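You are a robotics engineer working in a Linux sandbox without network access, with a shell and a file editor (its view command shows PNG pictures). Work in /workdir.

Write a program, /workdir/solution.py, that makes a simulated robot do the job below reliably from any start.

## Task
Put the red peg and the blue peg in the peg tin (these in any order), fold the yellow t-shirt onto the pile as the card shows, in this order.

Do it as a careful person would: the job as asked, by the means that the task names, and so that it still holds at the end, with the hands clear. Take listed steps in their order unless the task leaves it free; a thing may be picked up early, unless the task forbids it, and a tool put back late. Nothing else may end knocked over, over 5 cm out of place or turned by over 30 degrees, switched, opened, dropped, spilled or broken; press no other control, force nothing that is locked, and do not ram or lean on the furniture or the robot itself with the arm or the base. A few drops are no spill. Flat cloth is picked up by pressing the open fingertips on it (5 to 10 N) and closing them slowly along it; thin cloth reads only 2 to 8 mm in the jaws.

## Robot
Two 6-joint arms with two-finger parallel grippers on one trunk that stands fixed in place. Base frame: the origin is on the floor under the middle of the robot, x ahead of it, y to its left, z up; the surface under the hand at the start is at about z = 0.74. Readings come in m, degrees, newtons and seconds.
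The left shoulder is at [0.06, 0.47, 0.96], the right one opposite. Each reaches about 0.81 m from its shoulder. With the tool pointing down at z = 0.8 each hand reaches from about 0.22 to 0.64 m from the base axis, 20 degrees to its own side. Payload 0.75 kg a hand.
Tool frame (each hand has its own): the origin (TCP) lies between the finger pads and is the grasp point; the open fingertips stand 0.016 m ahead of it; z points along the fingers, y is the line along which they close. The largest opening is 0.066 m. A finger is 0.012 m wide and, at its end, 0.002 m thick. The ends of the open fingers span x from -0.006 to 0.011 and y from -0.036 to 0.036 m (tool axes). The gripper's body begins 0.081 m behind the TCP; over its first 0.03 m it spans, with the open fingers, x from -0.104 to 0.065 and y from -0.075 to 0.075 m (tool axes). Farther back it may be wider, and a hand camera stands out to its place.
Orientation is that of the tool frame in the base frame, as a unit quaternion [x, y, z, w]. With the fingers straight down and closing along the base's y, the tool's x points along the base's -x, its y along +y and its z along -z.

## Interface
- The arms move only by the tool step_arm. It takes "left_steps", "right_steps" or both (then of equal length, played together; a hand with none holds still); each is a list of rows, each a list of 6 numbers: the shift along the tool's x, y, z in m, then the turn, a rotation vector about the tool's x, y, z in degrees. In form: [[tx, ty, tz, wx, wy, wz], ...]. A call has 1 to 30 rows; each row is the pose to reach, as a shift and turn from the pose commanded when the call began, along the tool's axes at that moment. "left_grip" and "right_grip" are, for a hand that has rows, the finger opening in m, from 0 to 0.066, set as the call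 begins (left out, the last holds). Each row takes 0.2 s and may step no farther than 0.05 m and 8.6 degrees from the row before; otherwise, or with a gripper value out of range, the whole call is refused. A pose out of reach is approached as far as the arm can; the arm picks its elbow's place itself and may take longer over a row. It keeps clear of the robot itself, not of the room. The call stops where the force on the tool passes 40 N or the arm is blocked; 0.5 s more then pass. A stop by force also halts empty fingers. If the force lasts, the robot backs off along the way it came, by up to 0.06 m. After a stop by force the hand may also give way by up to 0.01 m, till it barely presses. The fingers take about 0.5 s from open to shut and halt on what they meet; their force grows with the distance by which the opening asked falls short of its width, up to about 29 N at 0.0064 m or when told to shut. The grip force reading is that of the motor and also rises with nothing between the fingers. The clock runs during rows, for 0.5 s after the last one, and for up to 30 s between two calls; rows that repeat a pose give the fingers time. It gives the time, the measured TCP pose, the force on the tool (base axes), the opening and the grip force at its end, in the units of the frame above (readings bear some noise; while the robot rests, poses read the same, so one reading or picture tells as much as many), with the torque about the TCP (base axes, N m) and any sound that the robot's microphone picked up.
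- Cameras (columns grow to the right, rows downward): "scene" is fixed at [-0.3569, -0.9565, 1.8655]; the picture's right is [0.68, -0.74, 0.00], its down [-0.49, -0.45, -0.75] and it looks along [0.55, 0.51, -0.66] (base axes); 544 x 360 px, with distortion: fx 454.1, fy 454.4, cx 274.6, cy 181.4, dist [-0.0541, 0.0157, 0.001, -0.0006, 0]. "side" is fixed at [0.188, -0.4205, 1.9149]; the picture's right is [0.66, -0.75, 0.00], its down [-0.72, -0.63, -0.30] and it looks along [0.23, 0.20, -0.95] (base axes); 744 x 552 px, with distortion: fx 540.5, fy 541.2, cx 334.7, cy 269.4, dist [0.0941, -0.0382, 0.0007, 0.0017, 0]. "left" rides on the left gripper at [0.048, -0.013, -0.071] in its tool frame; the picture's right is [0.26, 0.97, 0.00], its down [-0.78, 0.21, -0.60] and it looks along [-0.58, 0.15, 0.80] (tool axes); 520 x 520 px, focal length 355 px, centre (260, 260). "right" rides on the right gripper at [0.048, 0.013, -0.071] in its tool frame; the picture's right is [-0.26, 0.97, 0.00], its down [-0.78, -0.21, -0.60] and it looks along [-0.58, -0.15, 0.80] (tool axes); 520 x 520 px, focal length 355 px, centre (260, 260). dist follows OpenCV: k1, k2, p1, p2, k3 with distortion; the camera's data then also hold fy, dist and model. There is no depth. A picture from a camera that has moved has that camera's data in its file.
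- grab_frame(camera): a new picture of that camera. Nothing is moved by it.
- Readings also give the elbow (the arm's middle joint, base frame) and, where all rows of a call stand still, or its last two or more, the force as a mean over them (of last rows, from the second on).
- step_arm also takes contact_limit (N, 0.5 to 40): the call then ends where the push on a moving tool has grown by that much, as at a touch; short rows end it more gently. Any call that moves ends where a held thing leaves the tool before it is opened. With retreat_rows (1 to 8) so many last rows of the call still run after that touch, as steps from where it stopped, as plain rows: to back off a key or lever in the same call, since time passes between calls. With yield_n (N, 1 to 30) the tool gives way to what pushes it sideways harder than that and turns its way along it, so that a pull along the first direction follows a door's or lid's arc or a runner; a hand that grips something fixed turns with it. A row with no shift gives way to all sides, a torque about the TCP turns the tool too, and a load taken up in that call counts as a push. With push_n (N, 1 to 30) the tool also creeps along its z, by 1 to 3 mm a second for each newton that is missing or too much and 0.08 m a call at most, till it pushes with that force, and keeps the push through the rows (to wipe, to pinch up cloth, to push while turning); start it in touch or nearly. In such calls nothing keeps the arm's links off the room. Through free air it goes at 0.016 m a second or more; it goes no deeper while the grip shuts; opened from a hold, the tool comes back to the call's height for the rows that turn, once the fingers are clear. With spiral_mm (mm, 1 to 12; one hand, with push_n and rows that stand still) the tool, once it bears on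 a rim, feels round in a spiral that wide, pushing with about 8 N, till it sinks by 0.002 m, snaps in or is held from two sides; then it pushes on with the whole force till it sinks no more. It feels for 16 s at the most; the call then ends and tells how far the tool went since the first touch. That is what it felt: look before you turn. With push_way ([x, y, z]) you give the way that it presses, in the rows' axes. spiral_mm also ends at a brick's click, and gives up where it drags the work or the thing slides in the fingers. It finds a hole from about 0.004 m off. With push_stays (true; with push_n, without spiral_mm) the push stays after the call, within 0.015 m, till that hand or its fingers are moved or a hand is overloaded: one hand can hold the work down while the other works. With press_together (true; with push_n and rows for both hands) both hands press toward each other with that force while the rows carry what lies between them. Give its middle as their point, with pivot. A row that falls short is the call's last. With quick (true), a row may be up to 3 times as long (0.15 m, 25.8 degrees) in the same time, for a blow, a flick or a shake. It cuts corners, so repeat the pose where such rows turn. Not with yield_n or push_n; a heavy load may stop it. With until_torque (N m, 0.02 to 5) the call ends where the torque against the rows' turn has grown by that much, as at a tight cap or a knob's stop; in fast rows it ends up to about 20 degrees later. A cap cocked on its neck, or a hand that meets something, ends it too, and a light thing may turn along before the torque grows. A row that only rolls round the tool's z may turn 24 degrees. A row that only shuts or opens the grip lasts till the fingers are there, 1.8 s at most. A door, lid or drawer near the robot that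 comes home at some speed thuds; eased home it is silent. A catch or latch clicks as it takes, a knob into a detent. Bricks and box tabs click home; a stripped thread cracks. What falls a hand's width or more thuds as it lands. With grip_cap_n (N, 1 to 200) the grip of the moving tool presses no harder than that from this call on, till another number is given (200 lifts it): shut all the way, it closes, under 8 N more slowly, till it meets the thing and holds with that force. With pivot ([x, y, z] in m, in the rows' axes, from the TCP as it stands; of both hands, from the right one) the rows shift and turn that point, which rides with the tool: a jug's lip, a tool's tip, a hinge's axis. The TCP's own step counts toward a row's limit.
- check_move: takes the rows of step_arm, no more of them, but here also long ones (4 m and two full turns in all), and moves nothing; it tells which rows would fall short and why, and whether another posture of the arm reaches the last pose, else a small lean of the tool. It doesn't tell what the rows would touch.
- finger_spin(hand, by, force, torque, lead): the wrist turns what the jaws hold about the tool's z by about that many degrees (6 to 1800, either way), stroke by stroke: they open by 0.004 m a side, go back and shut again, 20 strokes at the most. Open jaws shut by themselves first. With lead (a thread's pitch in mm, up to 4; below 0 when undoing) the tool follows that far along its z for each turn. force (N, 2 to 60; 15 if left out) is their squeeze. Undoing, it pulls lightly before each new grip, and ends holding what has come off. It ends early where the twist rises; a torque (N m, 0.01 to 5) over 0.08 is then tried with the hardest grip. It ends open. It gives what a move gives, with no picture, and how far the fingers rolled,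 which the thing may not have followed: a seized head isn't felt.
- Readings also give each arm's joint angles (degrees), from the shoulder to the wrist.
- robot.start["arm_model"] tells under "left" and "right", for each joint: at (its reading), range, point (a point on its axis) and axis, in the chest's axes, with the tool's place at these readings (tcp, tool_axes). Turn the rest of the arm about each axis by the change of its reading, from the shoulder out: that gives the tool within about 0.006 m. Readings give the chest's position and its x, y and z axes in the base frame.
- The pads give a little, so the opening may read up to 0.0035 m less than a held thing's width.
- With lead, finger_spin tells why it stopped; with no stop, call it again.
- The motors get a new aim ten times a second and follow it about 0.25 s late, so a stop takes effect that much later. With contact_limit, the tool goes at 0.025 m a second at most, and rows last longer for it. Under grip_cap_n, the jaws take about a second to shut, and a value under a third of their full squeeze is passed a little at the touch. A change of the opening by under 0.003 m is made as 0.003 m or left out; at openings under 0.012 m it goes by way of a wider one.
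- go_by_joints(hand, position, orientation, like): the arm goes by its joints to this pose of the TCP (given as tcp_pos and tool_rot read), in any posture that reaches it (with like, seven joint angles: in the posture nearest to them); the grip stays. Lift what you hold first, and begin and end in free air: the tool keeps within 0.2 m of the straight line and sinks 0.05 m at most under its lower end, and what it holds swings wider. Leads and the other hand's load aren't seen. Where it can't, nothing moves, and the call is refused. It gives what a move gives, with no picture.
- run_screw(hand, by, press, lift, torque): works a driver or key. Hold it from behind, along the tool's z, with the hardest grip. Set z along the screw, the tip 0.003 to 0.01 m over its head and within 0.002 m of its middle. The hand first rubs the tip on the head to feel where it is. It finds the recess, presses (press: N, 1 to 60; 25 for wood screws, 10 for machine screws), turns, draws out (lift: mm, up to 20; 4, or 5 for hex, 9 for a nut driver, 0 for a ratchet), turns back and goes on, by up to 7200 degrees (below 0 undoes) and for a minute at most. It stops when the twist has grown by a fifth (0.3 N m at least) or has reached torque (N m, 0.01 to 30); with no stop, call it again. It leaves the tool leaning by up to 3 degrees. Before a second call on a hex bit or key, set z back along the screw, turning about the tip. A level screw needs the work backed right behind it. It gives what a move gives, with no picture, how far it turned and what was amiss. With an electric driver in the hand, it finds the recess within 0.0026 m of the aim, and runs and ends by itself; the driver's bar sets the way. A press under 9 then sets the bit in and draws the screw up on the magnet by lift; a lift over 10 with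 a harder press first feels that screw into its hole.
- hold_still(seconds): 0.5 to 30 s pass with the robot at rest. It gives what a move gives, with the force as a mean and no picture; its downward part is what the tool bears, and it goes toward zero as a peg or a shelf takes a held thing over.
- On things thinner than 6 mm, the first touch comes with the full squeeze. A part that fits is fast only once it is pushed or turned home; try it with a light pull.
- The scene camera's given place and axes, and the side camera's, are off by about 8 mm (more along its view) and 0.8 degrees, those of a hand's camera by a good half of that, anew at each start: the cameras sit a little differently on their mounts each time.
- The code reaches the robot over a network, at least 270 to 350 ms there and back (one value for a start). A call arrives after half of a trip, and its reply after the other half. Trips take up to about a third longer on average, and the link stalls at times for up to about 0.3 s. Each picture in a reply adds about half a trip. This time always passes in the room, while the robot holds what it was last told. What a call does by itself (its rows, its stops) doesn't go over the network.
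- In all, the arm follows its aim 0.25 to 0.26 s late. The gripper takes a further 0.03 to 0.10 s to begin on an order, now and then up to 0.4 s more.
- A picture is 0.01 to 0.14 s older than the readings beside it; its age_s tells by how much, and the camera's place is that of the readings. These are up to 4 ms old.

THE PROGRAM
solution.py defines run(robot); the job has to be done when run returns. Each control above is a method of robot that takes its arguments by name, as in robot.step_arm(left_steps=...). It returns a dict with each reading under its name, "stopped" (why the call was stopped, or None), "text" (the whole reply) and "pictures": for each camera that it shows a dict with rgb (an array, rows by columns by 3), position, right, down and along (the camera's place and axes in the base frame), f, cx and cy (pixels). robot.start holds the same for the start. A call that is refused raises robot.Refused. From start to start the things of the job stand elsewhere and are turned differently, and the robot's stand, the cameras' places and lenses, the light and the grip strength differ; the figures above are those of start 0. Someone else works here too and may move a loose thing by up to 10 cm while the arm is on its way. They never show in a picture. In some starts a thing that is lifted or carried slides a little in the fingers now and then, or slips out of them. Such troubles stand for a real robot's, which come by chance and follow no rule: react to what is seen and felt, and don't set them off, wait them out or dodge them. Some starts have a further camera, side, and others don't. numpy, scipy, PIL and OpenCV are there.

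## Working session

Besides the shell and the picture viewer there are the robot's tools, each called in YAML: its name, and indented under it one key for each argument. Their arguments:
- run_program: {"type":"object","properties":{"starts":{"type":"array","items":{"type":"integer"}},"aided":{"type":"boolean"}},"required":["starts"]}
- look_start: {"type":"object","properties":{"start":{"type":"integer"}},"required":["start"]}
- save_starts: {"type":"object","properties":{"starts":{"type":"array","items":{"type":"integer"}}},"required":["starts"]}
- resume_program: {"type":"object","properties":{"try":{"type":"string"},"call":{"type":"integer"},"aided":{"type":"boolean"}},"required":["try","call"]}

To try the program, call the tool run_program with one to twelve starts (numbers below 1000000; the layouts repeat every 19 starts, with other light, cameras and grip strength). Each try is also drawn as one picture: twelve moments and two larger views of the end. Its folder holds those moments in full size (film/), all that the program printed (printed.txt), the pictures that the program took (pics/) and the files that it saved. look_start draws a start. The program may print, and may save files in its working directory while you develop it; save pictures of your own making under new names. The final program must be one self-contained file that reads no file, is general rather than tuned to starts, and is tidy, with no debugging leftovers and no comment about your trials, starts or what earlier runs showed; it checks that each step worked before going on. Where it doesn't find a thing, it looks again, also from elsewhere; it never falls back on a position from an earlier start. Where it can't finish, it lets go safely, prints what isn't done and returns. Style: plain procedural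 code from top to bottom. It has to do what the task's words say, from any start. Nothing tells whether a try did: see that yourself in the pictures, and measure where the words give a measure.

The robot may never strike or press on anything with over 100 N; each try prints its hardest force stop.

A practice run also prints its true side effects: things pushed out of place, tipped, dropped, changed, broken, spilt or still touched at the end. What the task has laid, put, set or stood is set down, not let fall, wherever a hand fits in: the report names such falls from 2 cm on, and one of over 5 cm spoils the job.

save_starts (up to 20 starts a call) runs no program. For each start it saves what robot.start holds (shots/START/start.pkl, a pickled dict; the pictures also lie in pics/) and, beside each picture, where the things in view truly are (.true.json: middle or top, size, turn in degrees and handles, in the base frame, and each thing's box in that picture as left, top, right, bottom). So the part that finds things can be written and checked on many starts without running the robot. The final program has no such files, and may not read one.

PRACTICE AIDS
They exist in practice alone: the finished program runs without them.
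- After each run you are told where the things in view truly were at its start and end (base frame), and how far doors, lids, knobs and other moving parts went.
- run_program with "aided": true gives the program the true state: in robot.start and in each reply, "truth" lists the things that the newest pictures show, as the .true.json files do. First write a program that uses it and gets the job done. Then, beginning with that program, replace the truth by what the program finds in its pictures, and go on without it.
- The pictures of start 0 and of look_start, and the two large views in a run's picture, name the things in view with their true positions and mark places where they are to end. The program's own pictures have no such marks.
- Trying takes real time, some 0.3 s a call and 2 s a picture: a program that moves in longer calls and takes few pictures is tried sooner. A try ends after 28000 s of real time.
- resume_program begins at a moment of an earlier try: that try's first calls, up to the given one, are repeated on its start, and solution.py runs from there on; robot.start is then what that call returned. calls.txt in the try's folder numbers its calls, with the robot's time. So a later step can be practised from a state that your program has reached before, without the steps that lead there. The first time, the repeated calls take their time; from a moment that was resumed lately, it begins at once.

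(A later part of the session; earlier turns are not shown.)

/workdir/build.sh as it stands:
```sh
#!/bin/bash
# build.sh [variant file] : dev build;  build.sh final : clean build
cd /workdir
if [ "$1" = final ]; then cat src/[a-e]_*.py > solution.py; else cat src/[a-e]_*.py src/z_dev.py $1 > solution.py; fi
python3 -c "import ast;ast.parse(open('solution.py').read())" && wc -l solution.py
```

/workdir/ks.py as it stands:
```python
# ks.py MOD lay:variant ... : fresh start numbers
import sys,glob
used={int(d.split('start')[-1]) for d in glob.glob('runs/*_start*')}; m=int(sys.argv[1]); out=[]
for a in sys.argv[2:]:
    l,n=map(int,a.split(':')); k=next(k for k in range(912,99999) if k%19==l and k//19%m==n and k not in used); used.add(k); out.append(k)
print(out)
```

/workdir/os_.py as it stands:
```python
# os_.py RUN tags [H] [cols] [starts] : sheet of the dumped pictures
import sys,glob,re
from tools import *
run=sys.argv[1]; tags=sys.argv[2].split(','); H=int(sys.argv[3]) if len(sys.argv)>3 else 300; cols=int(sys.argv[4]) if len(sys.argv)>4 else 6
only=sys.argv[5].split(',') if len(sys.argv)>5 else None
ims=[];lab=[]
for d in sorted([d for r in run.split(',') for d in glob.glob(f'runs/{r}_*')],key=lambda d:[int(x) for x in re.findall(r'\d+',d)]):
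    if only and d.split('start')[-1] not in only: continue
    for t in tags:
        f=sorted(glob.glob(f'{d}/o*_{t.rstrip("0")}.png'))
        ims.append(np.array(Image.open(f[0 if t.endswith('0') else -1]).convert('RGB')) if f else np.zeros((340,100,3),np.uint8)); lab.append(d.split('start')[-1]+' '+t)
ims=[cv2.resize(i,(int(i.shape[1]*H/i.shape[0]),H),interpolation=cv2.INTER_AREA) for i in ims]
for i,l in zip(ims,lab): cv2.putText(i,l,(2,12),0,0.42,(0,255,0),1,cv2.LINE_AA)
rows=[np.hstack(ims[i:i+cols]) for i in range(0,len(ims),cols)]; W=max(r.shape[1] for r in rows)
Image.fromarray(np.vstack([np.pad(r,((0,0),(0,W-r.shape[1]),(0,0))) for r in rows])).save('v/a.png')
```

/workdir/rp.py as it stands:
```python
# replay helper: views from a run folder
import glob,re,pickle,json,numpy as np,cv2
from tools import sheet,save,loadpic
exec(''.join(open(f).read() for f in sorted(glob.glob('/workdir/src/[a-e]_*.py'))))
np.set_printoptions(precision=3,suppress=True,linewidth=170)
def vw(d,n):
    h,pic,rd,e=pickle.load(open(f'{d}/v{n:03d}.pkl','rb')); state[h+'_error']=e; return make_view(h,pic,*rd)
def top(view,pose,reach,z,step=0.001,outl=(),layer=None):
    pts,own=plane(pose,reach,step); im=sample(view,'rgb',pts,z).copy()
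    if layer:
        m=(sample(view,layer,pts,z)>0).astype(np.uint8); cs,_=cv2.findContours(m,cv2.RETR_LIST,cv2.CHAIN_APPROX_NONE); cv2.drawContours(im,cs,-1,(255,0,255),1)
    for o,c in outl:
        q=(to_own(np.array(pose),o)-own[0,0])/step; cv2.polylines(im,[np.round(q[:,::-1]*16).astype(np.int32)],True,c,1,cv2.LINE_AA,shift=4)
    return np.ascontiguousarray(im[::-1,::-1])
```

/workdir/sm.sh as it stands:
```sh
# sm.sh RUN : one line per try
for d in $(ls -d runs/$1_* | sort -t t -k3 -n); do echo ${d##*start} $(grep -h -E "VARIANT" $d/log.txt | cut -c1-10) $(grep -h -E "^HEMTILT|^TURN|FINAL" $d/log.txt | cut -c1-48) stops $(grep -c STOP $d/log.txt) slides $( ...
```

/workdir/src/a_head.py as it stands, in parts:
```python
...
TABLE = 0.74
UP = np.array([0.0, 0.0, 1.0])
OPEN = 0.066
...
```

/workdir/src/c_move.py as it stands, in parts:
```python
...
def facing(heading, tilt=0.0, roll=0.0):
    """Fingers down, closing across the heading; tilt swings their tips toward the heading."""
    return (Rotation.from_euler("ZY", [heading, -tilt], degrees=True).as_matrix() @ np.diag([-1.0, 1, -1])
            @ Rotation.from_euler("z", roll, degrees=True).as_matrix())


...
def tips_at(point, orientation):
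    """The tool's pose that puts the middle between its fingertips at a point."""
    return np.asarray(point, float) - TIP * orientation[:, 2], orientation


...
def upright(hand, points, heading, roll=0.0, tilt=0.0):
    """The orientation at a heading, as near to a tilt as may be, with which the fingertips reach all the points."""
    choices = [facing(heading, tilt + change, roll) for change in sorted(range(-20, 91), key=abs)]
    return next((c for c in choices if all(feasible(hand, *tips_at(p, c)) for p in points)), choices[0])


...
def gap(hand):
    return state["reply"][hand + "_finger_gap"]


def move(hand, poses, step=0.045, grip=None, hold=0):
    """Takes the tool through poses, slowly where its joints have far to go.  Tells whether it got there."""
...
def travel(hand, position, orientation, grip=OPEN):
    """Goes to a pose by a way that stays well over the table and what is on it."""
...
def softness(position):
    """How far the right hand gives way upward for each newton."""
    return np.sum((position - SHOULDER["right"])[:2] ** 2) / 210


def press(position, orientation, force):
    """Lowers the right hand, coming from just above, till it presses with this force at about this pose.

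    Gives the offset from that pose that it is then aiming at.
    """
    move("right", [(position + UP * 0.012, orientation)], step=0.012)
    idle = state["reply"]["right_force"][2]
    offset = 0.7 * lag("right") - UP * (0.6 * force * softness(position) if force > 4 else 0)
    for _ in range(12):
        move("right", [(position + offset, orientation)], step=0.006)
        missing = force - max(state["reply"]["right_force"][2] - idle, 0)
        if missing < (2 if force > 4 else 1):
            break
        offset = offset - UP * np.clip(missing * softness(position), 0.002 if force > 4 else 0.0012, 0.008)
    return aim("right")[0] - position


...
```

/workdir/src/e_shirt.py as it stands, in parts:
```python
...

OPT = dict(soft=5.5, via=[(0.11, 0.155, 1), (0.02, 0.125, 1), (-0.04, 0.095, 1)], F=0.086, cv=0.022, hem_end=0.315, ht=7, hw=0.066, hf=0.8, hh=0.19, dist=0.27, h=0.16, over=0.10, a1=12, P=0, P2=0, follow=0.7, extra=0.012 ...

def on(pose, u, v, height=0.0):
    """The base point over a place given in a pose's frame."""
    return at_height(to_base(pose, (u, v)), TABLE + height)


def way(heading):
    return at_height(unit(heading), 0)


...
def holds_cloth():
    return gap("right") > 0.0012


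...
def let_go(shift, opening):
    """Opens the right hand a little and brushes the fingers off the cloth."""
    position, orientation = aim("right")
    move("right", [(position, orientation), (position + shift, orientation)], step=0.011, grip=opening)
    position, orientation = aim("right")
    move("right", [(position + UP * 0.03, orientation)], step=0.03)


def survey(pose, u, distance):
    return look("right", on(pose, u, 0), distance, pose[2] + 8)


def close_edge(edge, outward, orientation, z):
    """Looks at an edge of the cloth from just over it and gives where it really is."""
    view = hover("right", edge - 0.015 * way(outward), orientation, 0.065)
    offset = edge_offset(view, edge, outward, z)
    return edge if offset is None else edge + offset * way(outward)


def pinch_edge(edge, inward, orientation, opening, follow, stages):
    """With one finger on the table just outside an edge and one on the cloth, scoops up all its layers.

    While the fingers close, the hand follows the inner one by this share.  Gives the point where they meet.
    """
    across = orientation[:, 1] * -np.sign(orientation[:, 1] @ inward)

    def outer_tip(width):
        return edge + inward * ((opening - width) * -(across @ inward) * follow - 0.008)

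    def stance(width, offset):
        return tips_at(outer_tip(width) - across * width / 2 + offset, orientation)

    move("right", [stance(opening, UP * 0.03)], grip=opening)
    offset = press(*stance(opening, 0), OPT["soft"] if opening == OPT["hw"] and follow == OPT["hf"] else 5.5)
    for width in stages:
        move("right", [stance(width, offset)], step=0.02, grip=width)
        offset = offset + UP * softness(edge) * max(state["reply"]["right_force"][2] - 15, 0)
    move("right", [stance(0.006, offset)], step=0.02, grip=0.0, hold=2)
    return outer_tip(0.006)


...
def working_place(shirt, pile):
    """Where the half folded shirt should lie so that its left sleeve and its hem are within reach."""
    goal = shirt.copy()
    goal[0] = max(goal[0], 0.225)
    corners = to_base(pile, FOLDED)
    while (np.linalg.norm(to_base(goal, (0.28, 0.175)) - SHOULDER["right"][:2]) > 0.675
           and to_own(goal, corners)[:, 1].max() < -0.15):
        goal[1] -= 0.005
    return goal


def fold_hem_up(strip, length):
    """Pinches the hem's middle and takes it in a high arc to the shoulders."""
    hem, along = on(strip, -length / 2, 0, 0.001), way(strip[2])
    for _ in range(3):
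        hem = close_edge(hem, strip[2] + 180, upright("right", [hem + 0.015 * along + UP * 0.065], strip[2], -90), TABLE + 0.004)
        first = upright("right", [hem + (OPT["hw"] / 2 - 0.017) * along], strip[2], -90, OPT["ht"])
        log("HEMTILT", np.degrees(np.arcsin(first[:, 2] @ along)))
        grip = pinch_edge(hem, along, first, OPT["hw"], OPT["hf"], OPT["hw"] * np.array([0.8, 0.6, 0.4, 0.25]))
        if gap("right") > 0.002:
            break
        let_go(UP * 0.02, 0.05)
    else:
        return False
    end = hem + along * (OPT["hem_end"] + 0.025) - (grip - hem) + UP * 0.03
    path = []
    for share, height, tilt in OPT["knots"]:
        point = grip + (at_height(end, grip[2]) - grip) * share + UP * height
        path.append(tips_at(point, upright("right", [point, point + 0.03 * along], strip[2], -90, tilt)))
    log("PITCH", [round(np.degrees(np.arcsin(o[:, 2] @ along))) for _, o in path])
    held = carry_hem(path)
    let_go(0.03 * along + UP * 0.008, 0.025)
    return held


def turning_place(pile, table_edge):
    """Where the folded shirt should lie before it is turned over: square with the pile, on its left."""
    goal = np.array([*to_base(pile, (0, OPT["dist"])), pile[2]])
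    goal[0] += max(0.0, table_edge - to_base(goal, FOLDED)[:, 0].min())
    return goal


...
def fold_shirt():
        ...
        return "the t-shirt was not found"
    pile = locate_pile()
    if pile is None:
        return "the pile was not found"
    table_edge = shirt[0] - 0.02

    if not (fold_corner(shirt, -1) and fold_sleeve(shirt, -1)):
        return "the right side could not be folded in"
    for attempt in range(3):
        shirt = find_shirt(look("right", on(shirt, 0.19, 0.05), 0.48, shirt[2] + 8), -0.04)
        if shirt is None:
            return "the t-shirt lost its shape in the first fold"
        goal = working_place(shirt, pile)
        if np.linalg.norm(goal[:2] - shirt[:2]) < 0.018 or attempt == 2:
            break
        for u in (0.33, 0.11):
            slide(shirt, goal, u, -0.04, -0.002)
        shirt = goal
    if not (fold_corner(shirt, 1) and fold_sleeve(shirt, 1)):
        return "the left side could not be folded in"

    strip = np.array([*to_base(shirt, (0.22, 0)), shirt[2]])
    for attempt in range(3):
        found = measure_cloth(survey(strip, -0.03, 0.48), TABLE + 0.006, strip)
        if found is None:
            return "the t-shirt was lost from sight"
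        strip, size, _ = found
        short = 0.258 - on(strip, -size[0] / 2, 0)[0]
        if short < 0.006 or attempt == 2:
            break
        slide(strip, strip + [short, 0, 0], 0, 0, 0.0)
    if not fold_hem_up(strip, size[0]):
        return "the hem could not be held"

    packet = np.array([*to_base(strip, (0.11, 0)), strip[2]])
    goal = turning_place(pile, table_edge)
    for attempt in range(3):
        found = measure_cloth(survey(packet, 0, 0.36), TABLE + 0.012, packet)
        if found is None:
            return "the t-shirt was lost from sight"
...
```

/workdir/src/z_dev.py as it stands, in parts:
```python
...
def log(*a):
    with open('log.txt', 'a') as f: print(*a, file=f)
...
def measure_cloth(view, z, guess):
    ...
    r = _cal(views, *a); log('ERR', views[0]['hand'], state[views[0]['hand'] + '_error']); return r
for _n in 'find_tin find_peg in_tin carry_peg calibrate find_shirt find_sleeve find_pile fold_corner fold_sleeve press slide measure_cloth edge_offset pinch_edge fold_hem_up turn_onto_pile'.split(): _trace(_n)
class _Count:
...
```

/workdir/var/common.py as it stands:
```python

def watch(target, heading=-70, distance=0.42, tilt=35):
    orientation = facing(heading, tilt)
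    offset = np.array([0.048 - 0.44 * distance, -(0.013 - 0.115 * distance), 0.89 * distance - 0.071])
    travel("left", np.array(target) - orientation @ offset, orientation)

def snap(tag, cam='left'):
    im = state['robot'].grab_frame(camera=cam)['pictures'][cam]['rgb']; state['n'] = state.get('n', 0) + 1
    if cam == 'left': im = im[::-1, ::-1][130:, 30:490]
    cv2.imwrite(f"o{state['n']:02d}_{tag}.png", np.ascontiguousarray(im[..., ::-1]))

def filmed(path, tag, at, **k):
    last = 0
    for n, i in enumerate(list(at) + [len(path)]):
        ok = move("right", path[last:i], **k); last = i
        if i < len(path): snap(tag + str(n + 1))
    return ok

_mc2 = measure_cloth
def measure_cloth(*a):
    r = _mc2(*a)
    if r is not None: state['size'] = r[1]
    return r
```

View /workdir/v/a.png

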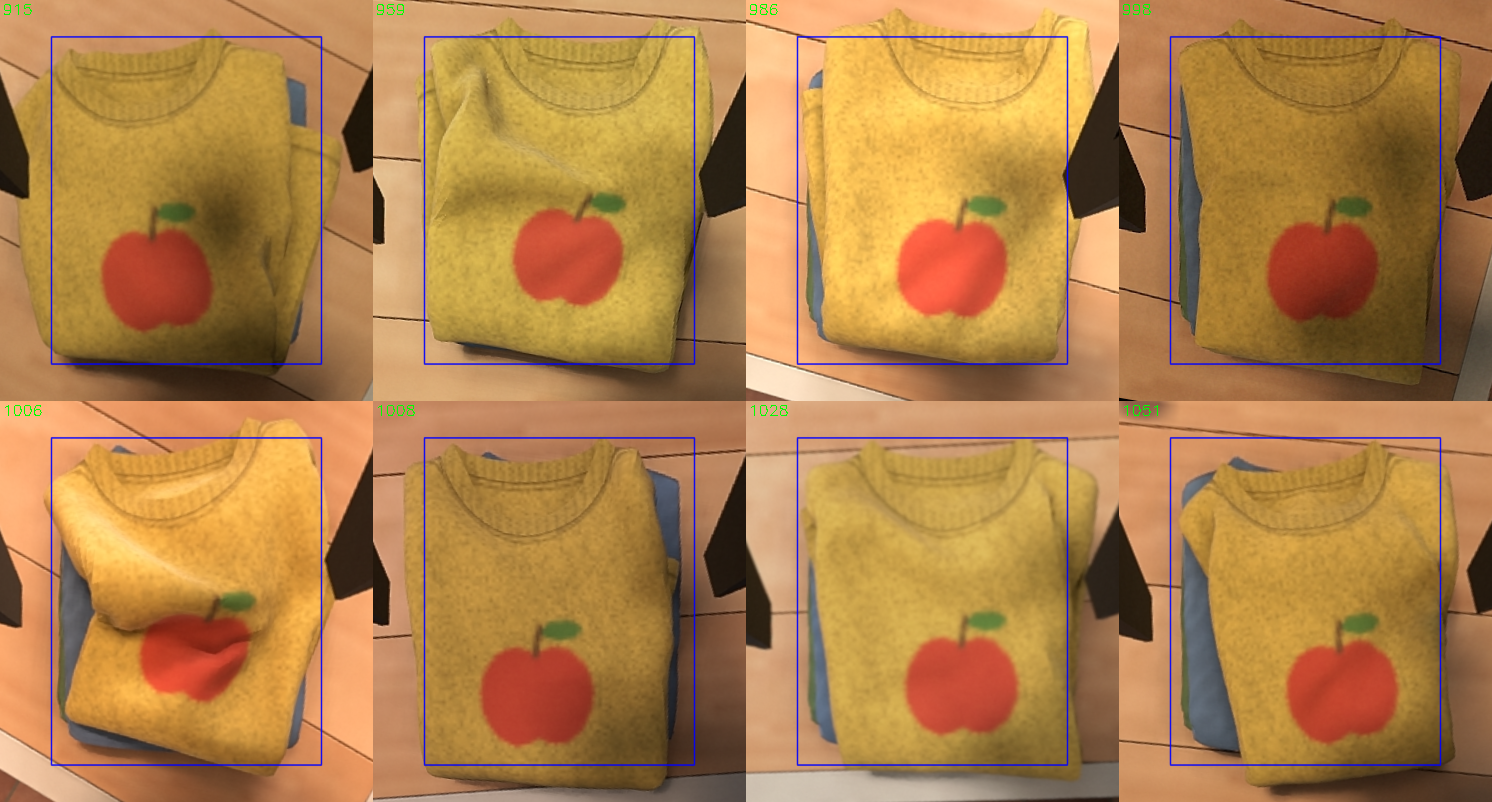

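```bash
cd /workdir; for k in 915 959 1006 1051 935 986 998 1008 1028; do echo == $k $(grep ERR runs/021_start$k/log.txt) $(grep measure_cloth runs/021_start$k/log.txt | tail -2 | head -1 | sed 's/.*->//') $(grep find_pile runs/021_start$k/log.txt | tail -1| sed 's/.*->//') $(grep edge_off runs/021_start$k/log.txt | tail -1| sed 's/.*->//'); grep -B9 -A1 "^TURN" runs/021_start$k/log.txt | grep " mv " | sed -E 's/.*p=\[ *[^ ]+ +[^ ]+ +0\.([0-9]+) *\].*F=\[[^,]*,[^,]*, ([^]]*)\] gap=0\.0([0-9]*).*/\1:\2:\3/' | tr '\n' ' '; echo; done
```

```text
== 915 ERR right [2.8475 1.1093 0.3444] ([ 0.411 -0.434 30.043],[0.234 0.164],#) [ 0.514 -0.673 28.457] 0.0070
7685:4.4:657 7667:6.6:657 7665:14.4:654 7639:19.4:502 7612:11.2:353 7595:8.8:205 7599:17.8:078 8143:1.1:067 
== 959 ERR right [-0.3139 -1.1303 4.1359] ([ 0.5 -0.484 3.509],[0.242 0.168],#) [ 0.523 -0.752 4.182] 0.0030
7983:2.9:66 7804:3.3:66 7691:9.6:656 7664:11.3:499 7635:12.9:332 7615:11.7:211 7615:14.6:088 8122:5.4:084 
== 1006 ERR right [-4.5214 -4.5694 0.3077] ([ 0.481 -0.443 29.373],[0.249 0.157],#) [ 0.514 -0.671 30.177] 0.0010
8012:2.4:653 7838:3.2:653 7715:11.5:653 769:11.5:502 7665:15.1:352 7649:13.1:202 7659:21.9:079 8138:4.5:077 
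== 1051 ERR right [0.1391 2.1432 1.7483] ([ 0.516 -0.413 4.301],[0.229 0.159],#) [ 0.543 -0.692 5.4 ] -0.0100
7802:2.8:655 7649:4.5:655 7647:9.8:65 7622:12.0:498 7598:12.0:347 7591:10.7:207 7599:17.3:09 8116:5.3:084 
== 935 ERR right [-0.3121 -2.9922 0.1144] ([ 0.492 -0.372 -6.89 ],[0.234 0.171],#) [ 0.45 -0.645 -7.876] 0.0020
7839:3.2:661 7688:2.5:661 768:13.0:65 7655:12.8:494 7628:14.6:346 7607:13.2:22 7588:14.8:061 8113:1.3:034 
== 986 ERR right [-1.9669 -4.3861 -3.182 ] ([ 0.412 -0.36 11.784],[0.237 0.169],#) [ 0.46 -0.613 15.144] 0.0090
8013:3.6:66 7826:2.3:66 7699:8.0:653 767:8.4:5 7639:10.8:33 7625:6.5:211 7631:14.7:105 8122:3.6:085 
== 998 ERR right [-1.1728 -1.6538 1.7383] ([ 0.423 -0.356 13.879],[0.24 0.166],#) [ 0.485 -0.615 13.953] -0.0040
8012:2.7:656 7823:2.6:656 7688:10.5:651 7659:11.8:491 7634:10.7:338 762:11.7:207 7631:18.7:104 8097:4.6:08 
== 1008 ERR right [-1.523 4.659 -2.3956] ([ 0.414 -0.237 -0.011],[0.241 0.167],#) [ 0.394 -0.508 -4.487] -0.0040
7802:3.1:656 7674:3.4:656 7668:13.0:646 7639:12.1:49 7615:13.1:346 7596:12.6:204 7616:17.3:08 8125:4.5:07 
== 1028 ERR right [-0.8662 -0.7615 1.33 ] ([ 0.389 -0.377 -4.467],[0.235 0.164],#) [ 0.378 -0.643 -3.107] -0.0010
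7819:3.8:66 7681:3.9:659 7678:10.8:653 7653:14.1:497 7624:15.5:339 7606:14.5:222 7612:21.0:094 8133:2.5:085 
```

```bash
cd /workdir; python3 - <<'E'
s=open('src/e_shirt.py').read()
old=s[s.index('def fold_hem_up('):s.index('def turning_place(')]
new='''def gather(strip, u, amount):
    """Draws the hem toward the collar by pushing up a loose pleat, while the front finger holds the cloth at u."""
    front, along = on(strip, u, 0, 0.004), way(strip[2])
    orientation = upright("right", [front - 0.04 * along], strip[2], -90)
    travel("right", *tips_at(front - along * OPEN / 2 + UP * 0.04, orientation))
    offset = press(*tips_at(front - along * OPEN / 2, orientation), 5.5)
    for width in (OPEN - amount / 2, OPEN - amount):
        move("right", [tips_at(front - along * width / 2 + offset, orientation)], step=0.02, grip=width)
    move("right", [tips_at(front - along * width / 2 + UP * 0.05, orientation)], step=0.02)


def fold_hem_up(strip, length):
    """Pinches the hem's middle and rolls it forward, low over the shirt, to the shoulders."""
    hem, along = on(strip, -length / 2, 0, 0.001), way(strip[2])
    end = hem + along * (OPT["hem_end"] + 0.025)
    for u in (-0.03, -0.06, -0.09):
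        short = 0.28 - hem[0]
        if short > 0.008:
            gather(strip, u, min(short + 0.004, 0.045))
            hem = hem + along * min(short, 0.04)
    for _ in range(3):
        hem = close_edge(hem, strip[2] + 180, upright("right", [hem + 0.015 * along + UP * 0.065], strip[2], -90), TABLE + 0.004)
        first = upright("right", [hem + (OPT["hw"] / 2 - 0.017) * along], strip[2], -90, OPT["ht"])
        log("HEMTILT", round(np.degrees(np.arcsin(first[:, 2] @ along))), hem[0].round(3))
        grip = pinch_edge(hem, along, first, OPT["hw"], OPT["hf"], OPT["hw"] * np.array([0.75, 0.5, 0.33]))
        if gap("right") > 0.002:
            break
        let_go(UP * 0.02, 0.05)
    else:
        return False
    path = []
    for share, height, tilt in OPT["knots"]:
        point = grip + (end - (grip - hem) - grip) * share + UP * height
        path.append(tips_at(point, upright("right", [point, point + 0.03 * along], strip[2], -90, tilt)))
    log("PITCH", [round(np.degrees(np.arcsin(o[:, 2] @ along))) for _, o in path])
    held = carry_hem(path)
    let_go(0.03 * along + UP * 0.008, 0.025)
    return held


'''
s=s.replace(old,new)
old=s[s.index('    for attempt in range(3):\n        found = measure_cloth(survey(strip, -0.03'):s.index('    if not fold_hem_up(')]
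new='''    found = measure_cloth(survey(strip, -0.03, 0.48), TABLE + 0.006, strip)
    if found is None:
        return "the t-shirt was lost from sight"
    strip, size, _ = found
'''
s=s.replace(old,new)
s=s.replace('    goal[0] = max(goal[0], 0.225)\n','')
s=s.replace('OPT["soft"] if opening == OPT["hw"] and follow == OPT["hf"] else 5.5','5.5')
s=s.replace('soft=5.5, ','knots=[(0.04, 0.02, 3), (0.2, 0.04, -12), (0.4, 0.055, -25), (0.6, 0.062, -25), (0.8, 0.062, -20), (0.93, 0.052, -10), (1, 0.03, 0)], ')
open('src/e_shirt.py','w').write(s)
c=open('src/c_move.py').read()
c=c.replace('UP * (0.6 * force * softness(position) if force > 4 else 0)','UP * 0.6 * force * softness(position)').replace('(2 if force > 4 else 1)','2').replace('0.002 if force > 4 else 0.0012','0.002').replace('for _ in range(12):','for _ in range(8):')
open('src/c_move.py','w').write(c)
E
cat > var/v8.py <<'E'

_hem = fold_hem_up
def fold_hem_up(strip, length):
    watch(on(strip, -0.1, 0, 0.03), -75, 0.42, 40)
    r = _hem(strip, length)
    travel("left", np.array([0.33, 0.4, 1.05]), facing(0))
    return r

def carry_hem(path):
    snap('hem0')
    filmed(path, 'hem', (2, 4), step=0.03)
    return holds_cloth()

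def variant():
    global put_pegs_in_tin
    put_pegs_in_tin = lambda: []
    n = K // 19 % 4
    OPT.update(hem_end=0.318, hw=(0.05, 0.04)[n % 2], ht=(7, 9)[n % 2], h=0.145,
               via=([(0.13, 0.125, 1), (0.03, 0.105, 1), (-0.04, 0.085, 1)], [(0.14, 0.11, 1), (0.05, 0.088, 1), (-0.04, 0.078, 1)])[n // 2])
    log('VARIANT', n, OPT)
E
sed -i 's/find_shirt find_sleeve find_pile/gather find_shirt find_sleeve find_pile/' src/z_dev.py
./build.sh "var/common.py var/v8.py"; python3 ks.py 4 0:0 5:1 18:2 6:3 9:0 3:1 4:2 7:3 11:0 8:1 12:2 13:3
```

```text
1025 solution.py
[988, 1088, 1044, 975, 921, 1010, 954, 976, 923, 939, 962, 982]
```

run_program:
  starts: [988,1088,1044,975,921,1010,954,976,923,939,962,982]

```text
start 988: the program ran to its end; ended at 210 s after 121 calls; force stops 0; side effects: none; picture: runs/022_start988/film.png
truly, at the start (base frame, m): red peg middle [0.324, 0.203, 0.748], turned -159.0 degrees; wash tin top [0.395, 0.07, 0.744], turned -90.0 degrees; blue peg middle [0.28, 0.014, 0.748], turned 105.0 degrees; yellow t-shirt middle [0.431, -0.279, 0.742], its own corners (two of the hem, then the upper outer ends) [[0.209, -0.458, 0.742], [0.191, -0.125, 0.742], [0.533, -0.021, 0.743], [0.559, -0.526, 0.743]], the middle of its top edge [0.634, -0.269, 0.742], 100% lying open; peg tin middle [0.395, 0.07, 0.757], turned -90.0 degrees
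truly, at the end (base frame, m): red peg middle [0.324, 0.203, 0.748], turned -159.0 degrees; wash tin top [0.395, 0.07, 0.744], turned -90.0 degrees; blue peg middle [0.28, 0.014, 0.748], turned 105.0 degrees; yellow t-shirt middle [0.324, -0.69, 0.794], its own corners (two of the hem, then the upper outer ends) [[0.402, -0.649, 0.79], [0.384, -0.714, 0.785], [0.387, -0.657, 0.789], [0.385, -0.729, 0.809]], the middle of its top edge [0.402, -0.677, 0.786], 26% lying open; folded blue t-shirt middle [0.342, -0.722, 0.771], turned -101.0 degrees; folded green t-shirt middle [0.353, -0.713, 0.75], turned -106.0 degrees

start 1088: the program ran to its end; ended at 200 s after 121 calls; force stops 0; side effects: none; picture: runs/022_start1088/film.png
truly, at the start (base frame, m): red peg middle [0.276, 0.146, 0.748], turned -151.0 degrees; wash tin top [0.395, 0.02, 0.744], turned -90.0 degrees; blue peg middle [0.255, -0.077, 0.748], turned 26.0 degrees; yellow t-shirt middle [0.431, -0.33, 0.742], its own corners (two of the hem, then the upper outer ends) [[0.209, -0.508, 0.742], [0.191, -0.176, 0.742], [0.533, -0.072, 0.743], [0.559, -0.576, 0.743]], the middle of its top edge [0.634, -0.319, 0.742], 100% lying open; peg tin middle [0.395, 0.02, 0.757], turned -90.0 degrees
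truly, at the end (base frame, m): red peg middle [0.276, 0.146, 0.748], turned -151.0 degrees; wash tin top [0.395, 0.02, 0.744], turned -90.0 degrees; blue peg middle [0.255, -0.077, 0.748], turned 26.0 degrees; yellow t-shirt middle [0.354, -0.745, 0.796], its own corners (two of the hem, then the upper outer ends) [[0.409, -0.735, 0.79], [0.409, -0.716, 0.795], [0.384, -0.668, 0.793], [0.427, -0.774, 0.803]], the middle of its top edge [0.462, -0.68, 0.783], 28% lying open; folded blue t-shirt middle [0.367, -0.737, 0.771], turned -72.0 degrees; folded green t-shirt middle [0.376, -0.726, 0.75], turned -75.0 degrees

start 1044: the program ran to its end; ended at 178 s after 105 calls; force stops 0; side effects: none; picture: runs/022_start1044/film.png
truly, at the start (base frame, m): red peg middle [0.461, 0.207, 0.748], turned 179.0 degrees; wash tin top [0.545, 0.07, 0.744], turned -90.0 degrees; blue peg middle [0.437, 0.077, 0.748], turned 42.0 degrees; yellow t-shirt middle [0.581, -0.28, 0.742], its own corners (two of the hem, then the upper outer ends) [[0.359, -0.458, 0.742], [0.341, -0.126, 0.742], [0.683, -0.022, 0.743], [0.709, -0.526, 0.743]], the middle of its top edge [0.784, -0.269, 0.742], 100% lying open; peg tin middle [0.545, 0.07, 0.757], turned -90.0 degrees
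truly, at the end (base frame, m): red peg middle [0.461, 0.207, 0.748], turned 179.0 degrees; wash tin top [0.545, 0.07, 0.744], turned -90.0 degrees; blue peg middle [0.437, 0.077, 0.748], turned 42.0 degrees; yellow t-shirt middle [0.512, -0.686, 0.796], its own corners (two of the hem, then the upper outer ends) [[0.569, -0.662, 0.788], [0.58, -0.665, 0.788], [0.532, -0.638, 0.79], [0.587, -0.708, 0.799]], the middle of its top edge [0.611, -0.612, 0.783], 27% lying open; folded blue t-shirt middle [0.508, -0.67, 0.771], turned -61.0 degrees; folded green t-shirt middle [0.515, -0.665, 0.75], turned -64.0 degrees

start 975: the program ran to its end; ended at 193 s after 107 calls; force stops 0; side effects: none; picture: runs/022_start975/film.png
truly, at the start (base frame, m): red peg middle [0.369, 0.117, 0.748], turned -80.0 degrees; wash tin top [0.455, 0.08, 0.744], turned 83.0 degrees; blue peg middle [0.317, 0.175, 0.748], turned -79.0 degrees; yellow t-shirt middle [0.531, -0.28, 0.742], its own corners (two of the hem, then the upper outer ends) [[0.309, -0.458, 0.742], [0.291, -0.126, 0.742], [0.633, -0.022, 0.743], [0.659, -0.526, 0.743]], the middle of its top edge [0.734, -0.269, 0.742], 100% lying open; peg tin middle [0.455, 0.08, 0.757], turned 83.0 degrees
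truly, at the end (base frame, m): red peg middle [0.369, 0.117, 0.748], turned -80.0 degrees; wash tin top [0.455, 0.08, 0.744], turned 83.0 degrees; blue peg middle [0.317, 0.175, 0.748], turned -79.0 degrees; yellow t-shirt middle [0.528, -0.699, 0.797], its own corners (two of the hem, then the upper outer ends) [[0.585, -0.739, 0.79], [0.59, -0.696, 0.794], [0.571, -0.642, 0.783], [0.587, -0.729, 0.805]], the middle of its top edge [0.633, -0.662, 0.783], 26% lying open; folded blue t-shirt middle [0.545, -0.689, 0.771], turned -85.0 degrees; folded green t-shirt middle [0.557, -0.682, 0.75], turned -88.0 degrees

start 921: the program ran to its end; ended at 184 s after 106 calls; force stops 0; side effects: none; picture: runs/022_start921/film.png
truly, at the start (base frame, m): red peg middle [0.388, 0.013, 0.748], turned 99.0 degrees; wash tin top [0.495, 0.02, 0.744], turned -90.0 degrees; blue peg middle [0.402, 0.18, 0.748], turned -90.0 degrees; yellow t-shirt middle [0.531, -0.33, 0.742], its own corners (two of the hem, then the upper outer ends) [[0.309, -0.508, 0.742], [0.291, -0.176, 0.742], [0.633, -0.072, 0.743], [0.659, -0.576, 0.743]], the middle of its top edge [0.734, -0.319, 0.742], 100% lying open; peg tin middle [0.495, 0.02, 0.757], turned -90.0 degrees
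truly, at the end (base frame, m): red peg middle [0.388, 0.013, 0.748], turned 99.0 degrees; wash tin top [0.495, 0.02, 0.744], turned -90.0 degrees; blue peg middle [0.402, 0.18, 0.748], turned -90.0 degrees; yellow t-shirt middle [0.511, -0.752, 0.797], its own corners (two of the hem, then the upper outer ends) [[0.576, -0.755, 0.786], [0.583, -0.757, 0.79], [0.565, -0.69, 0.794], [0.558, -0.803, 0.802]], the middle of its top edge [0.632, -0.747, 0.783], 27% lying open; folded blue t-shirt middle [0.523, -0.752, 0.771], turned -87.0 degrees; folded green t-shirt middle [0.535, -0.746, 0.75], turned -90.0 degrees

start 1010: the program ran to its end; ended at 183 s after 106 calls; force stops 0; side effects: none; picture: runs/022_start1010/film.png
truly, at the start (base frame, m): red peg middle [0.315, -0.003, 0.748], turned -79.0 degrees; wash tin top [0.495, 0.07, 0.744], turned -90.0 degrees; blue peg middle [0.382, 0.029, 0.748], turned -129.0 degrees; yellow t-shirt middle [0.531, -0.279, 0.742], its own corners (two of the hem, then the upper outer ends) [[0.309, -0.458, 0.742], [0.291, -0.125, 0.742], [0.633, -0.021, 0.743], [0.659, -0.525, 0.743]], the middle of its top edge [0.734, -0.269, 0.742], 100% lying open; peg tin middle [0.495, 0.07, 0.757], turned -90.0 degrees
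truly, at the end (base frame, m): red peg middle [0.315, -0.003, 0.748], turned -79.0 degrees; wash tin top [0.495, 0.07, 0.744], turned -90.0 degrees; blue peg middle [0.382, 0.029, 0.748], turned -129.0 degrees; yellow t-shirt middle [0.506, -0.673, 0.799], its own corners (two of the hem, then the upper outer ends) [[0.555, -0.632, 0.786], [0.549, -0.635, 0.791], [0.516, -0.597, 0.796], [0.575, -0.694, 0.8]], the middle of its top edge [0.606, -0.612, 0.783], 25% lying open; folded blue t-shirt middle [0.522, -0.676, 0.771], turned -61.0 degrees; folded green t-shirt middle [0.525, -0.666, 0.75], turned -65.0 degrees; folding card middle [0.865, -0.545, 0.873], turned -93.0 degrees

start 954: the program ran to its end; ended at 189 s after 114 calls; force stops 0; side effects: none; picture: runs/022_start954/film.png
truly, at the start (base frame, m): red peg middle [0.369, 0.033, 0.748], turned -163.0 degrees; wash tin top [0.418, 0.176, 0.744], turned -157.0 degrees; blue peg middle [0.268, 0.247, 0.748], turned 170.0 degrees; yellow t-shirt middle [0.481, -0.23, 0.742], its own corners (two of the hem, then the upper outer ends) [[0.259, -0.408, 0.742], [0.241, -0.076, 0.742], [0.583, 0.028, 0.743], [0.609, -0.476, 0.743]], the middle of its top edge [0.684, -0.219, 0.742], 100% lying open; peg tin middle [0.418, 0.176, 0.757], turned -157.0 degrees
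truly, at the end (base frame, m): red peg middle [0.369, 0.033, 0.748], turned -163.0 degrees; wash tin top [0.418, 0.176, 0.744], turned -157.0 degrees; blue peg middle [0.268, 0.247, 0.748], turned 170.0 degrees; yellow t-shirt middle [0.436, -0.637, 0.796], its own corners (two of the hem, then the upper outer ends) [[0.511, -0.623, 0.79], [0.506, -0.678, 0.786], [0.509, -0.606, 0.794], [0.485, -0.68, 0.796]], the middle of its top edge [0.553, -0.65, 0.783], 28% lying open; folded blue t-shirt middle [0.449, -0.653, 0.771], turned -97.0 degrees; folded green t-shirt middle [0.458, -0.649, 0.75], turned -100.0 degrees; peg tin middle [0.418, 0.176, 0.757], turned -157.0 degrees

start 976: the program ran to its end; ended at 190 s after 114 calls; force stops 0; side effects: none; picture: runs/022_start976/film.png
truly, at the start (base frame, m): red peg middle [0.352, 0.227, 0.748], turned -32.0 degrees; wash tin top [0.445, 0.12, 0.744], turned -90.0 degrees; blue peg middle [0.298, 0.072, 0.748], turned -154.0 degrees; yellow t-shirt middle [0.481, -0.23, 0.742], its own corners (two of the hem, then the upper outer ends) [[0.259, -0.408, 0.742], [0.241, -0.076, 0.742], [0.583, 0.028, 0.743], [0.609, -0.476, 0.743]], the middle of its top edge [0.684, -0.219, 0.742], 100% lying open; peg tin middle [0.445, 0.12, 0.757], turned -90.0 degrees
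truly, at the end (base frame, m): red peg middle [0.352, 0.227, 0.748], turned -32.0 degrees; wash tin top [0.445, 0.12, 0.744], turned -90.0 degrees; blue peg middle [0.298, 0.072, 0.748], turned -154.0 degrees; yellow t-shirt middle [0.434, -0.651, 0.795], its own corners (two of the hem, then the upper outer ends) [[0.498, -0.611, 0.786], [0.509, -0.645, 0.785], [0.479, -0.583, 0.793], [0.495, -0.693, 0.798]], the middle of its top edge [0.555, -0.626, 0.783], 27% lying open; folded blue t-shirt middle [0.447, -0.649, 0.771], turned -75.0 degrees; folded green t-shirt middle [0.456, -0.634, 0.75], turned -78.0 degrees; peg tin middle [0.445, 0.12, 0.757], turned -90.0 degrees

start 923: the program ran to its end; ended at 187 s after 112 calls; force stops 0; side effects: none; picture: runs/022_start923/film.png
truly, at the start (base frame, m): red peg middle [0.3, 0.028, 0.748], turned 65.0 degrees; wash tin top [0.445, 0.07, 0.744], turned -90.0 degrees; blue peg middle [0.343, 0.161, 0.748], turned 141.0 degrees; yellow t-shirt middle [0.481, -0.28, 0.742], its own corners (two of the hem, then the upper outer ends) [[0.259, -0.458, 0.742], [0.241, -0.126, 0.742], [0.583, -0.022, 0.743], [0.609, -0.526, 0.743]], the middle of its top edge [0.684, -0.269, 0.742], 100% lying open; peg tin middle [0.445, 0.07, 0.757], turned -90.0 degrees
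truly, at the end (base frame, m): red peg middle [0.3, 0.028, 0.748], turned 65.0 degrees; wash tin top [0.445, 0.07, 0.744], turned -90.0 degrees; blue peg middle [0.343, 0.161, 0.748], turned 141.0 degrees; yellow t-shirt middle [0.394, -0.684, 0.797], its own corners (two of the hem, then the upper outer ends) [[0.458, -0.722, 0.786], [0.477, -0.695, 0.786], [0.451, -0.629, 0.783], [0.448, -0.687, 0.797]], the middle of its top edge [0.512, -0.683, 0.783], 27% lying open; folded blue t-shirt middle [0.414, -0.679, 0.771], turned -98.0 degrees; folded green t-shirt middle [0.424, -0.683, 0.75], turned -101.0 degrees; folding card middle [0.776, -0.61, 0.873], turned -88.0 degrees

start 939: the program ran to its end; ended at 183 s after 112 calls; force stops 0; side effects: none; picture: runs/022_start939/film.png
truly, at the start (base frame, m): red peg middle [0.464, 0.157, 0.748], turned 82.0 degrees; wash tin top [0.352, 0.241, 0.744], turned -9.0 degrees; blue peg middle [0.302, 0.011, 0.748], turned -4.0 degrees; yellow t-shirt middle [0.481, -0.23, 0.742], its own corners (two of the hem, then the upper outer ends) [[0.259, -0.408, 0.742], [0.241, -0.076, 0.742], [0.583, 0.028, 0.743], [0.609, -0.476, 0.743]], the middle of its top edge [0.684, -0.219, 0.742], 100% lying open; peg tin middle [0.352, 0.241, 0.757], turned -9.0 degrees
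truly, at the end (base frame, m): red peg middle [0.464, 0.157, 0.748], turned 82.0 degrees; wash tin top [0.352, 0.241, 0.744], turned -9.0 degrees; blue peg middle [0.302, 0.011, 0.748], turned -4.0 degrees; yellow t-shirt middle [0.379, -0.593, 0.794], its own corners (two of the hem, then the upper outer ends) [[0.454, -0.602, 0.786], [0.435, -0.643, 0.785], [0.452, -0.568, 0.801], [0.411, -0.666, 0.796]], the middle of its top edge [0.497, -0.637, 0.783], 29% lying open; folded blue t-shirt middle [0.397, -0.606, 0.771], turned -116.0 degrees; folded green t-shirt middle [0.406, -0.601, 0.75], turned -119.0 degrees; peg tin middle [0.352, 0.241, 0.757], turned -9.0 degrees

start 962: the program ran to its end; ended at 191 s after 114 calls; force stops 0; side effects: none; picture: runs/022_start962/film.png
truly, at the start (base frame, m): red peg middle [0.431, 0.008, 0.748], turned 67.0 degrees; wash tin top [0.326, 0.114, 0.744], turned -177.0 degrees; blue peg middle [0.294, -0.12, 0.748], turned 157.0 degrees; yellow t-shirt middle [0.481, -0.33, 0.742], its own corners (two of the hem, then the upper outer ends) [[0.259, -0.508, 0.742], [0.241, -0.176, 0.742], [0.583, -0.072, 0.743], [0.609, -0.576, 0.743]], the middle of its top edge [0.684, -0.319, 0.742], 100% lying open; peg tin middle [0.326, 0.114, 0.757], turned -177.0 degrees; folded blue t-shirt middle [0.366, -0.677, 0.771], turned -87.0 degrees; folded green t-shirt middle [0.377, -0.671, 0.75], turned -90.0 degrees
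truly, at the end (base frame, m): red peg middle [0.431, 0.008, 0.748], turned 67.0 degrees; wash tin top [0.326, 0.114, 0.744], turned -177.0 degrees; blue peg middle [0.294, -0.12, 0.748], turned 157.0 degrees; yellow t-shirt middle [0.347, -0.681, 0.798], its own corners (two of the hem, then the upper outer ends) [[0.417, -0.639, 0.792], [0.414, -0.659, 0.796], [0.407, -0.627, 0.798], [0.407, -0.726, 0.806]], the middle of its top edge [0.458, -0.687, 0.793], 25% lying open; folded blue t-shirt middle [0.371, -0.698, 0.771], turned -83.0 degrees; folded green t-shirt middle [0.38, -0.678, 0.75], turned -88.0 degrees; peg tin middle [0.326, 0.114, 0.757], turned -177.0 degrees

start 982: the program ran to its end; ended at 198 s after 114 calls; force stops 1, the hardest at 43 N; side effects: none; picture: runs/022_start982/film.png
truly, at the start (base frame, m): red peg middle [0.308, 0.075, 0.748], turned 177.0 degrees; wash tin top [0.445, 0.07, 0.744], turned -90.0 degrees; blue peg middle [0.368, -0.081, 0.748], turned -5.0 degrees; yellow t-shirt middle [0.481, -0.28, 0.742], its own corners (two of the hem, then the upper outer ends) [[0.259, -0.458, 0.742], [0.241, -0.126, 0.742], [0.583, -0.022, 0.743], [0.609, -0.526, 0.743]], the middle of its top edge [0.684, -0.269, 0.742], 100% lying open; peg tin middle [0.445, 0.07, 0.757], turned -90.0 degrees
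truly, at the end (base frame, m): red peg middle [0.308, 0.075, 0.748], turned 177.0 degrees; wash tin top [0.445, 0.07, 0.744], turned -90.0 degrees; blue peg middle [0.368, -0.081, 0.748], turned -5.0 degrees; yellow t-shirt middle [0.468, -0.726, 0.797], its own corners (two of the hem, then the upper outer ends) [[0.529, -0.724, 0.787], [0.529, -0.704, 0.79], [0.515, -0.669, 0.788], [0.538, -0.743, 0.804]], the middle of its top edge [0.577, -0.662, 0.783], 28% lying open; folded blue t-shirt middle [0.482, -0.706, 0.771], turned -69.0 degrees; folded green t-shirt middle [0.489, -0.695, 0.75], turned -72.0 degrees; folding card middle [0.828, -0.569, 0.873], turned -90.0 degrees
```

```bash
cd /workdir; bash sm.sh 022; python3 os_.py 022 strip,packet0,final 270 9
```

```text
921 VARIANT 0 HEMTILT 7 0.297 TURN 9 0 FINAL [0. 1.] -1.5 [228. 172.] 0.95 stops 1 slides 1
923 VARIANT 0 HEMTILT 7 0.27 TURN 0 12 FINAL [-8. 1.] 2.0 [222. 187.] 0.801 stops 0 slides 1
939 VARIANT 1 HEMTILT 9 0.276 TURN 0 12 FINAL [-10. 3.] 0.5 [233. 176.] 0.952 stops 0 slides 1
954 VARIANT 2 HEMTILT 7 0.268 TURN 0 12 FINAL [-3. 2.] -3.5 [221. 183.] 0.855 stops 0 slides 1
962 VARIANT 2 HEMTILT 7 0.271 TURN 0 12 FINAL [-11. -4.] 0.0 [216. 171.] 0.821 stops 1 slides 1
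975 VARIANT 3 HEMTILT 9 0.293 TURN 6 6 FINAL [-5. -6.] 2.0 [216. 182.] 0.811 stops 0 slides 1
976 VARIANT 3 HEMTILT 9 0.274 TURN 0 12 FINAL [-1. -2.] -5.0 [227. 172.] 0.954 stops 0 slides 1
982 VARIANT 3 HEMTILT 9 0.272 TURN 0 6 FINAL [ -5. -11.] 6.0 [231. 175.] 0.834 stops 2 slides 1
988 VARIANT 0 HEMTILT 7 0.269 TURN 0 12 FINAL [-20. 12.] 6.5 [210. 185.] 0.838 stops 1 slides 1
1010 VARIANT 1 HEMTILT 9 0.295 TURN 0 0 FINAL [ 0. -1.] 5.5 [214. 179.] 0.85 stops 1 slides 1
1044 VARIANT 2 HEMTILT 7 0.345 TURN 0 0 FINAL [ 5. -13.] 0.5 [235. 174.] 0.821 stops 0 slides 1
1088 VARIANT 1 HEMTILT 5 0.264 TURN 0 12 FINAL [-4. 1.] 6.5 [228. 176.] 0.843 stops 0 slides 1
```

View /workdir/v/a.png

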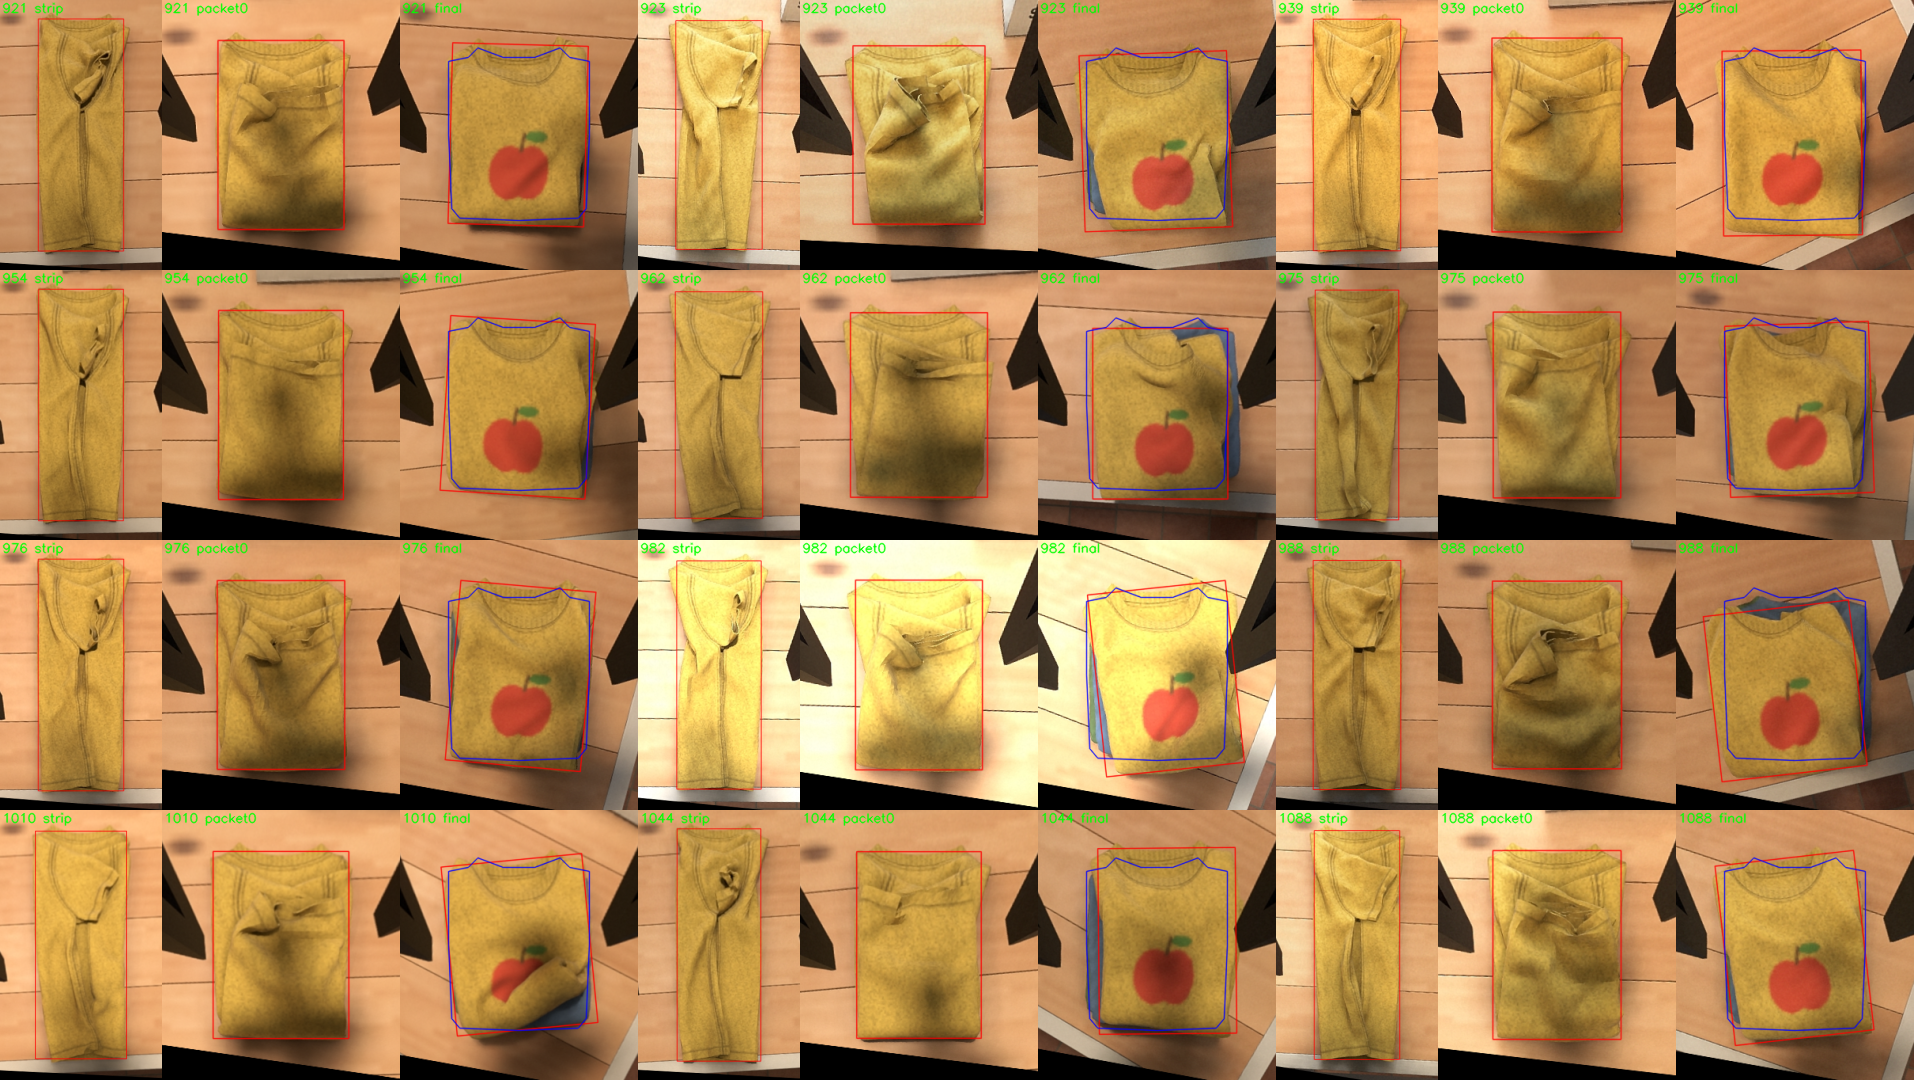

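```bash
cd /workdir
cat t14.py; python3 t14.py 022
```

```text
# t14.py RUN [starts]: hem close-up over the packet it gave
import sys
from rp import *
ims=[]
ks=sys.argv[2].split(',') if len(sys.argv)>2 else sorted((d.split('start')[-1] for d in glob.glob(f'runs/{sys.argv[1]}_*')),key=int)
for k in ks:
    d=f'runs/{sys.argv[1]}_start{k}'; L=open(d+'/log.txt').read().split('\n')
    i=[j for j,l in enumerate(L) if 'edge_offset' in l and '0.7440' in l]
    if not i: continue
    i=i[0]
    n=int(re.search(r'#(\d+)',L[i]).group(1)); p=[float(x) for x in re.search(r'\[(.*?)\]',L[i]).group(1).split()]; off=float(L[i].split('->')[1]) if 'None' not in L[i] else 0
    state.clear(); v=vw(d,n); h=float(L[i].split('],')[1].split(',')[0])-180
    im=top(v,(p[0]+0.02,p[1],h),(0.05,0.075),TABLE+.003,0.0005,outl=[(to_base((p[0],p[1],h),[(-off,-.006),(-off,.006)]),(255,0,0))]); cv2.putText(im,k,(2,14),0,0.5,(0,255,0),1)
    pk=cv2.imread(sorted(glob.glob(d+'/o*_packet.png'))[0])[...,::-1][40:-50]
    ims.append(np.vstack([im,pk]))
while len(ims)%6: ims.append(ims[0]*0)
cv2.imwrite('v/a.png',np.vstack([np.hstack(ims[i:i+6]) for i in range(0,len(ims),6)])[...,::-1])
```

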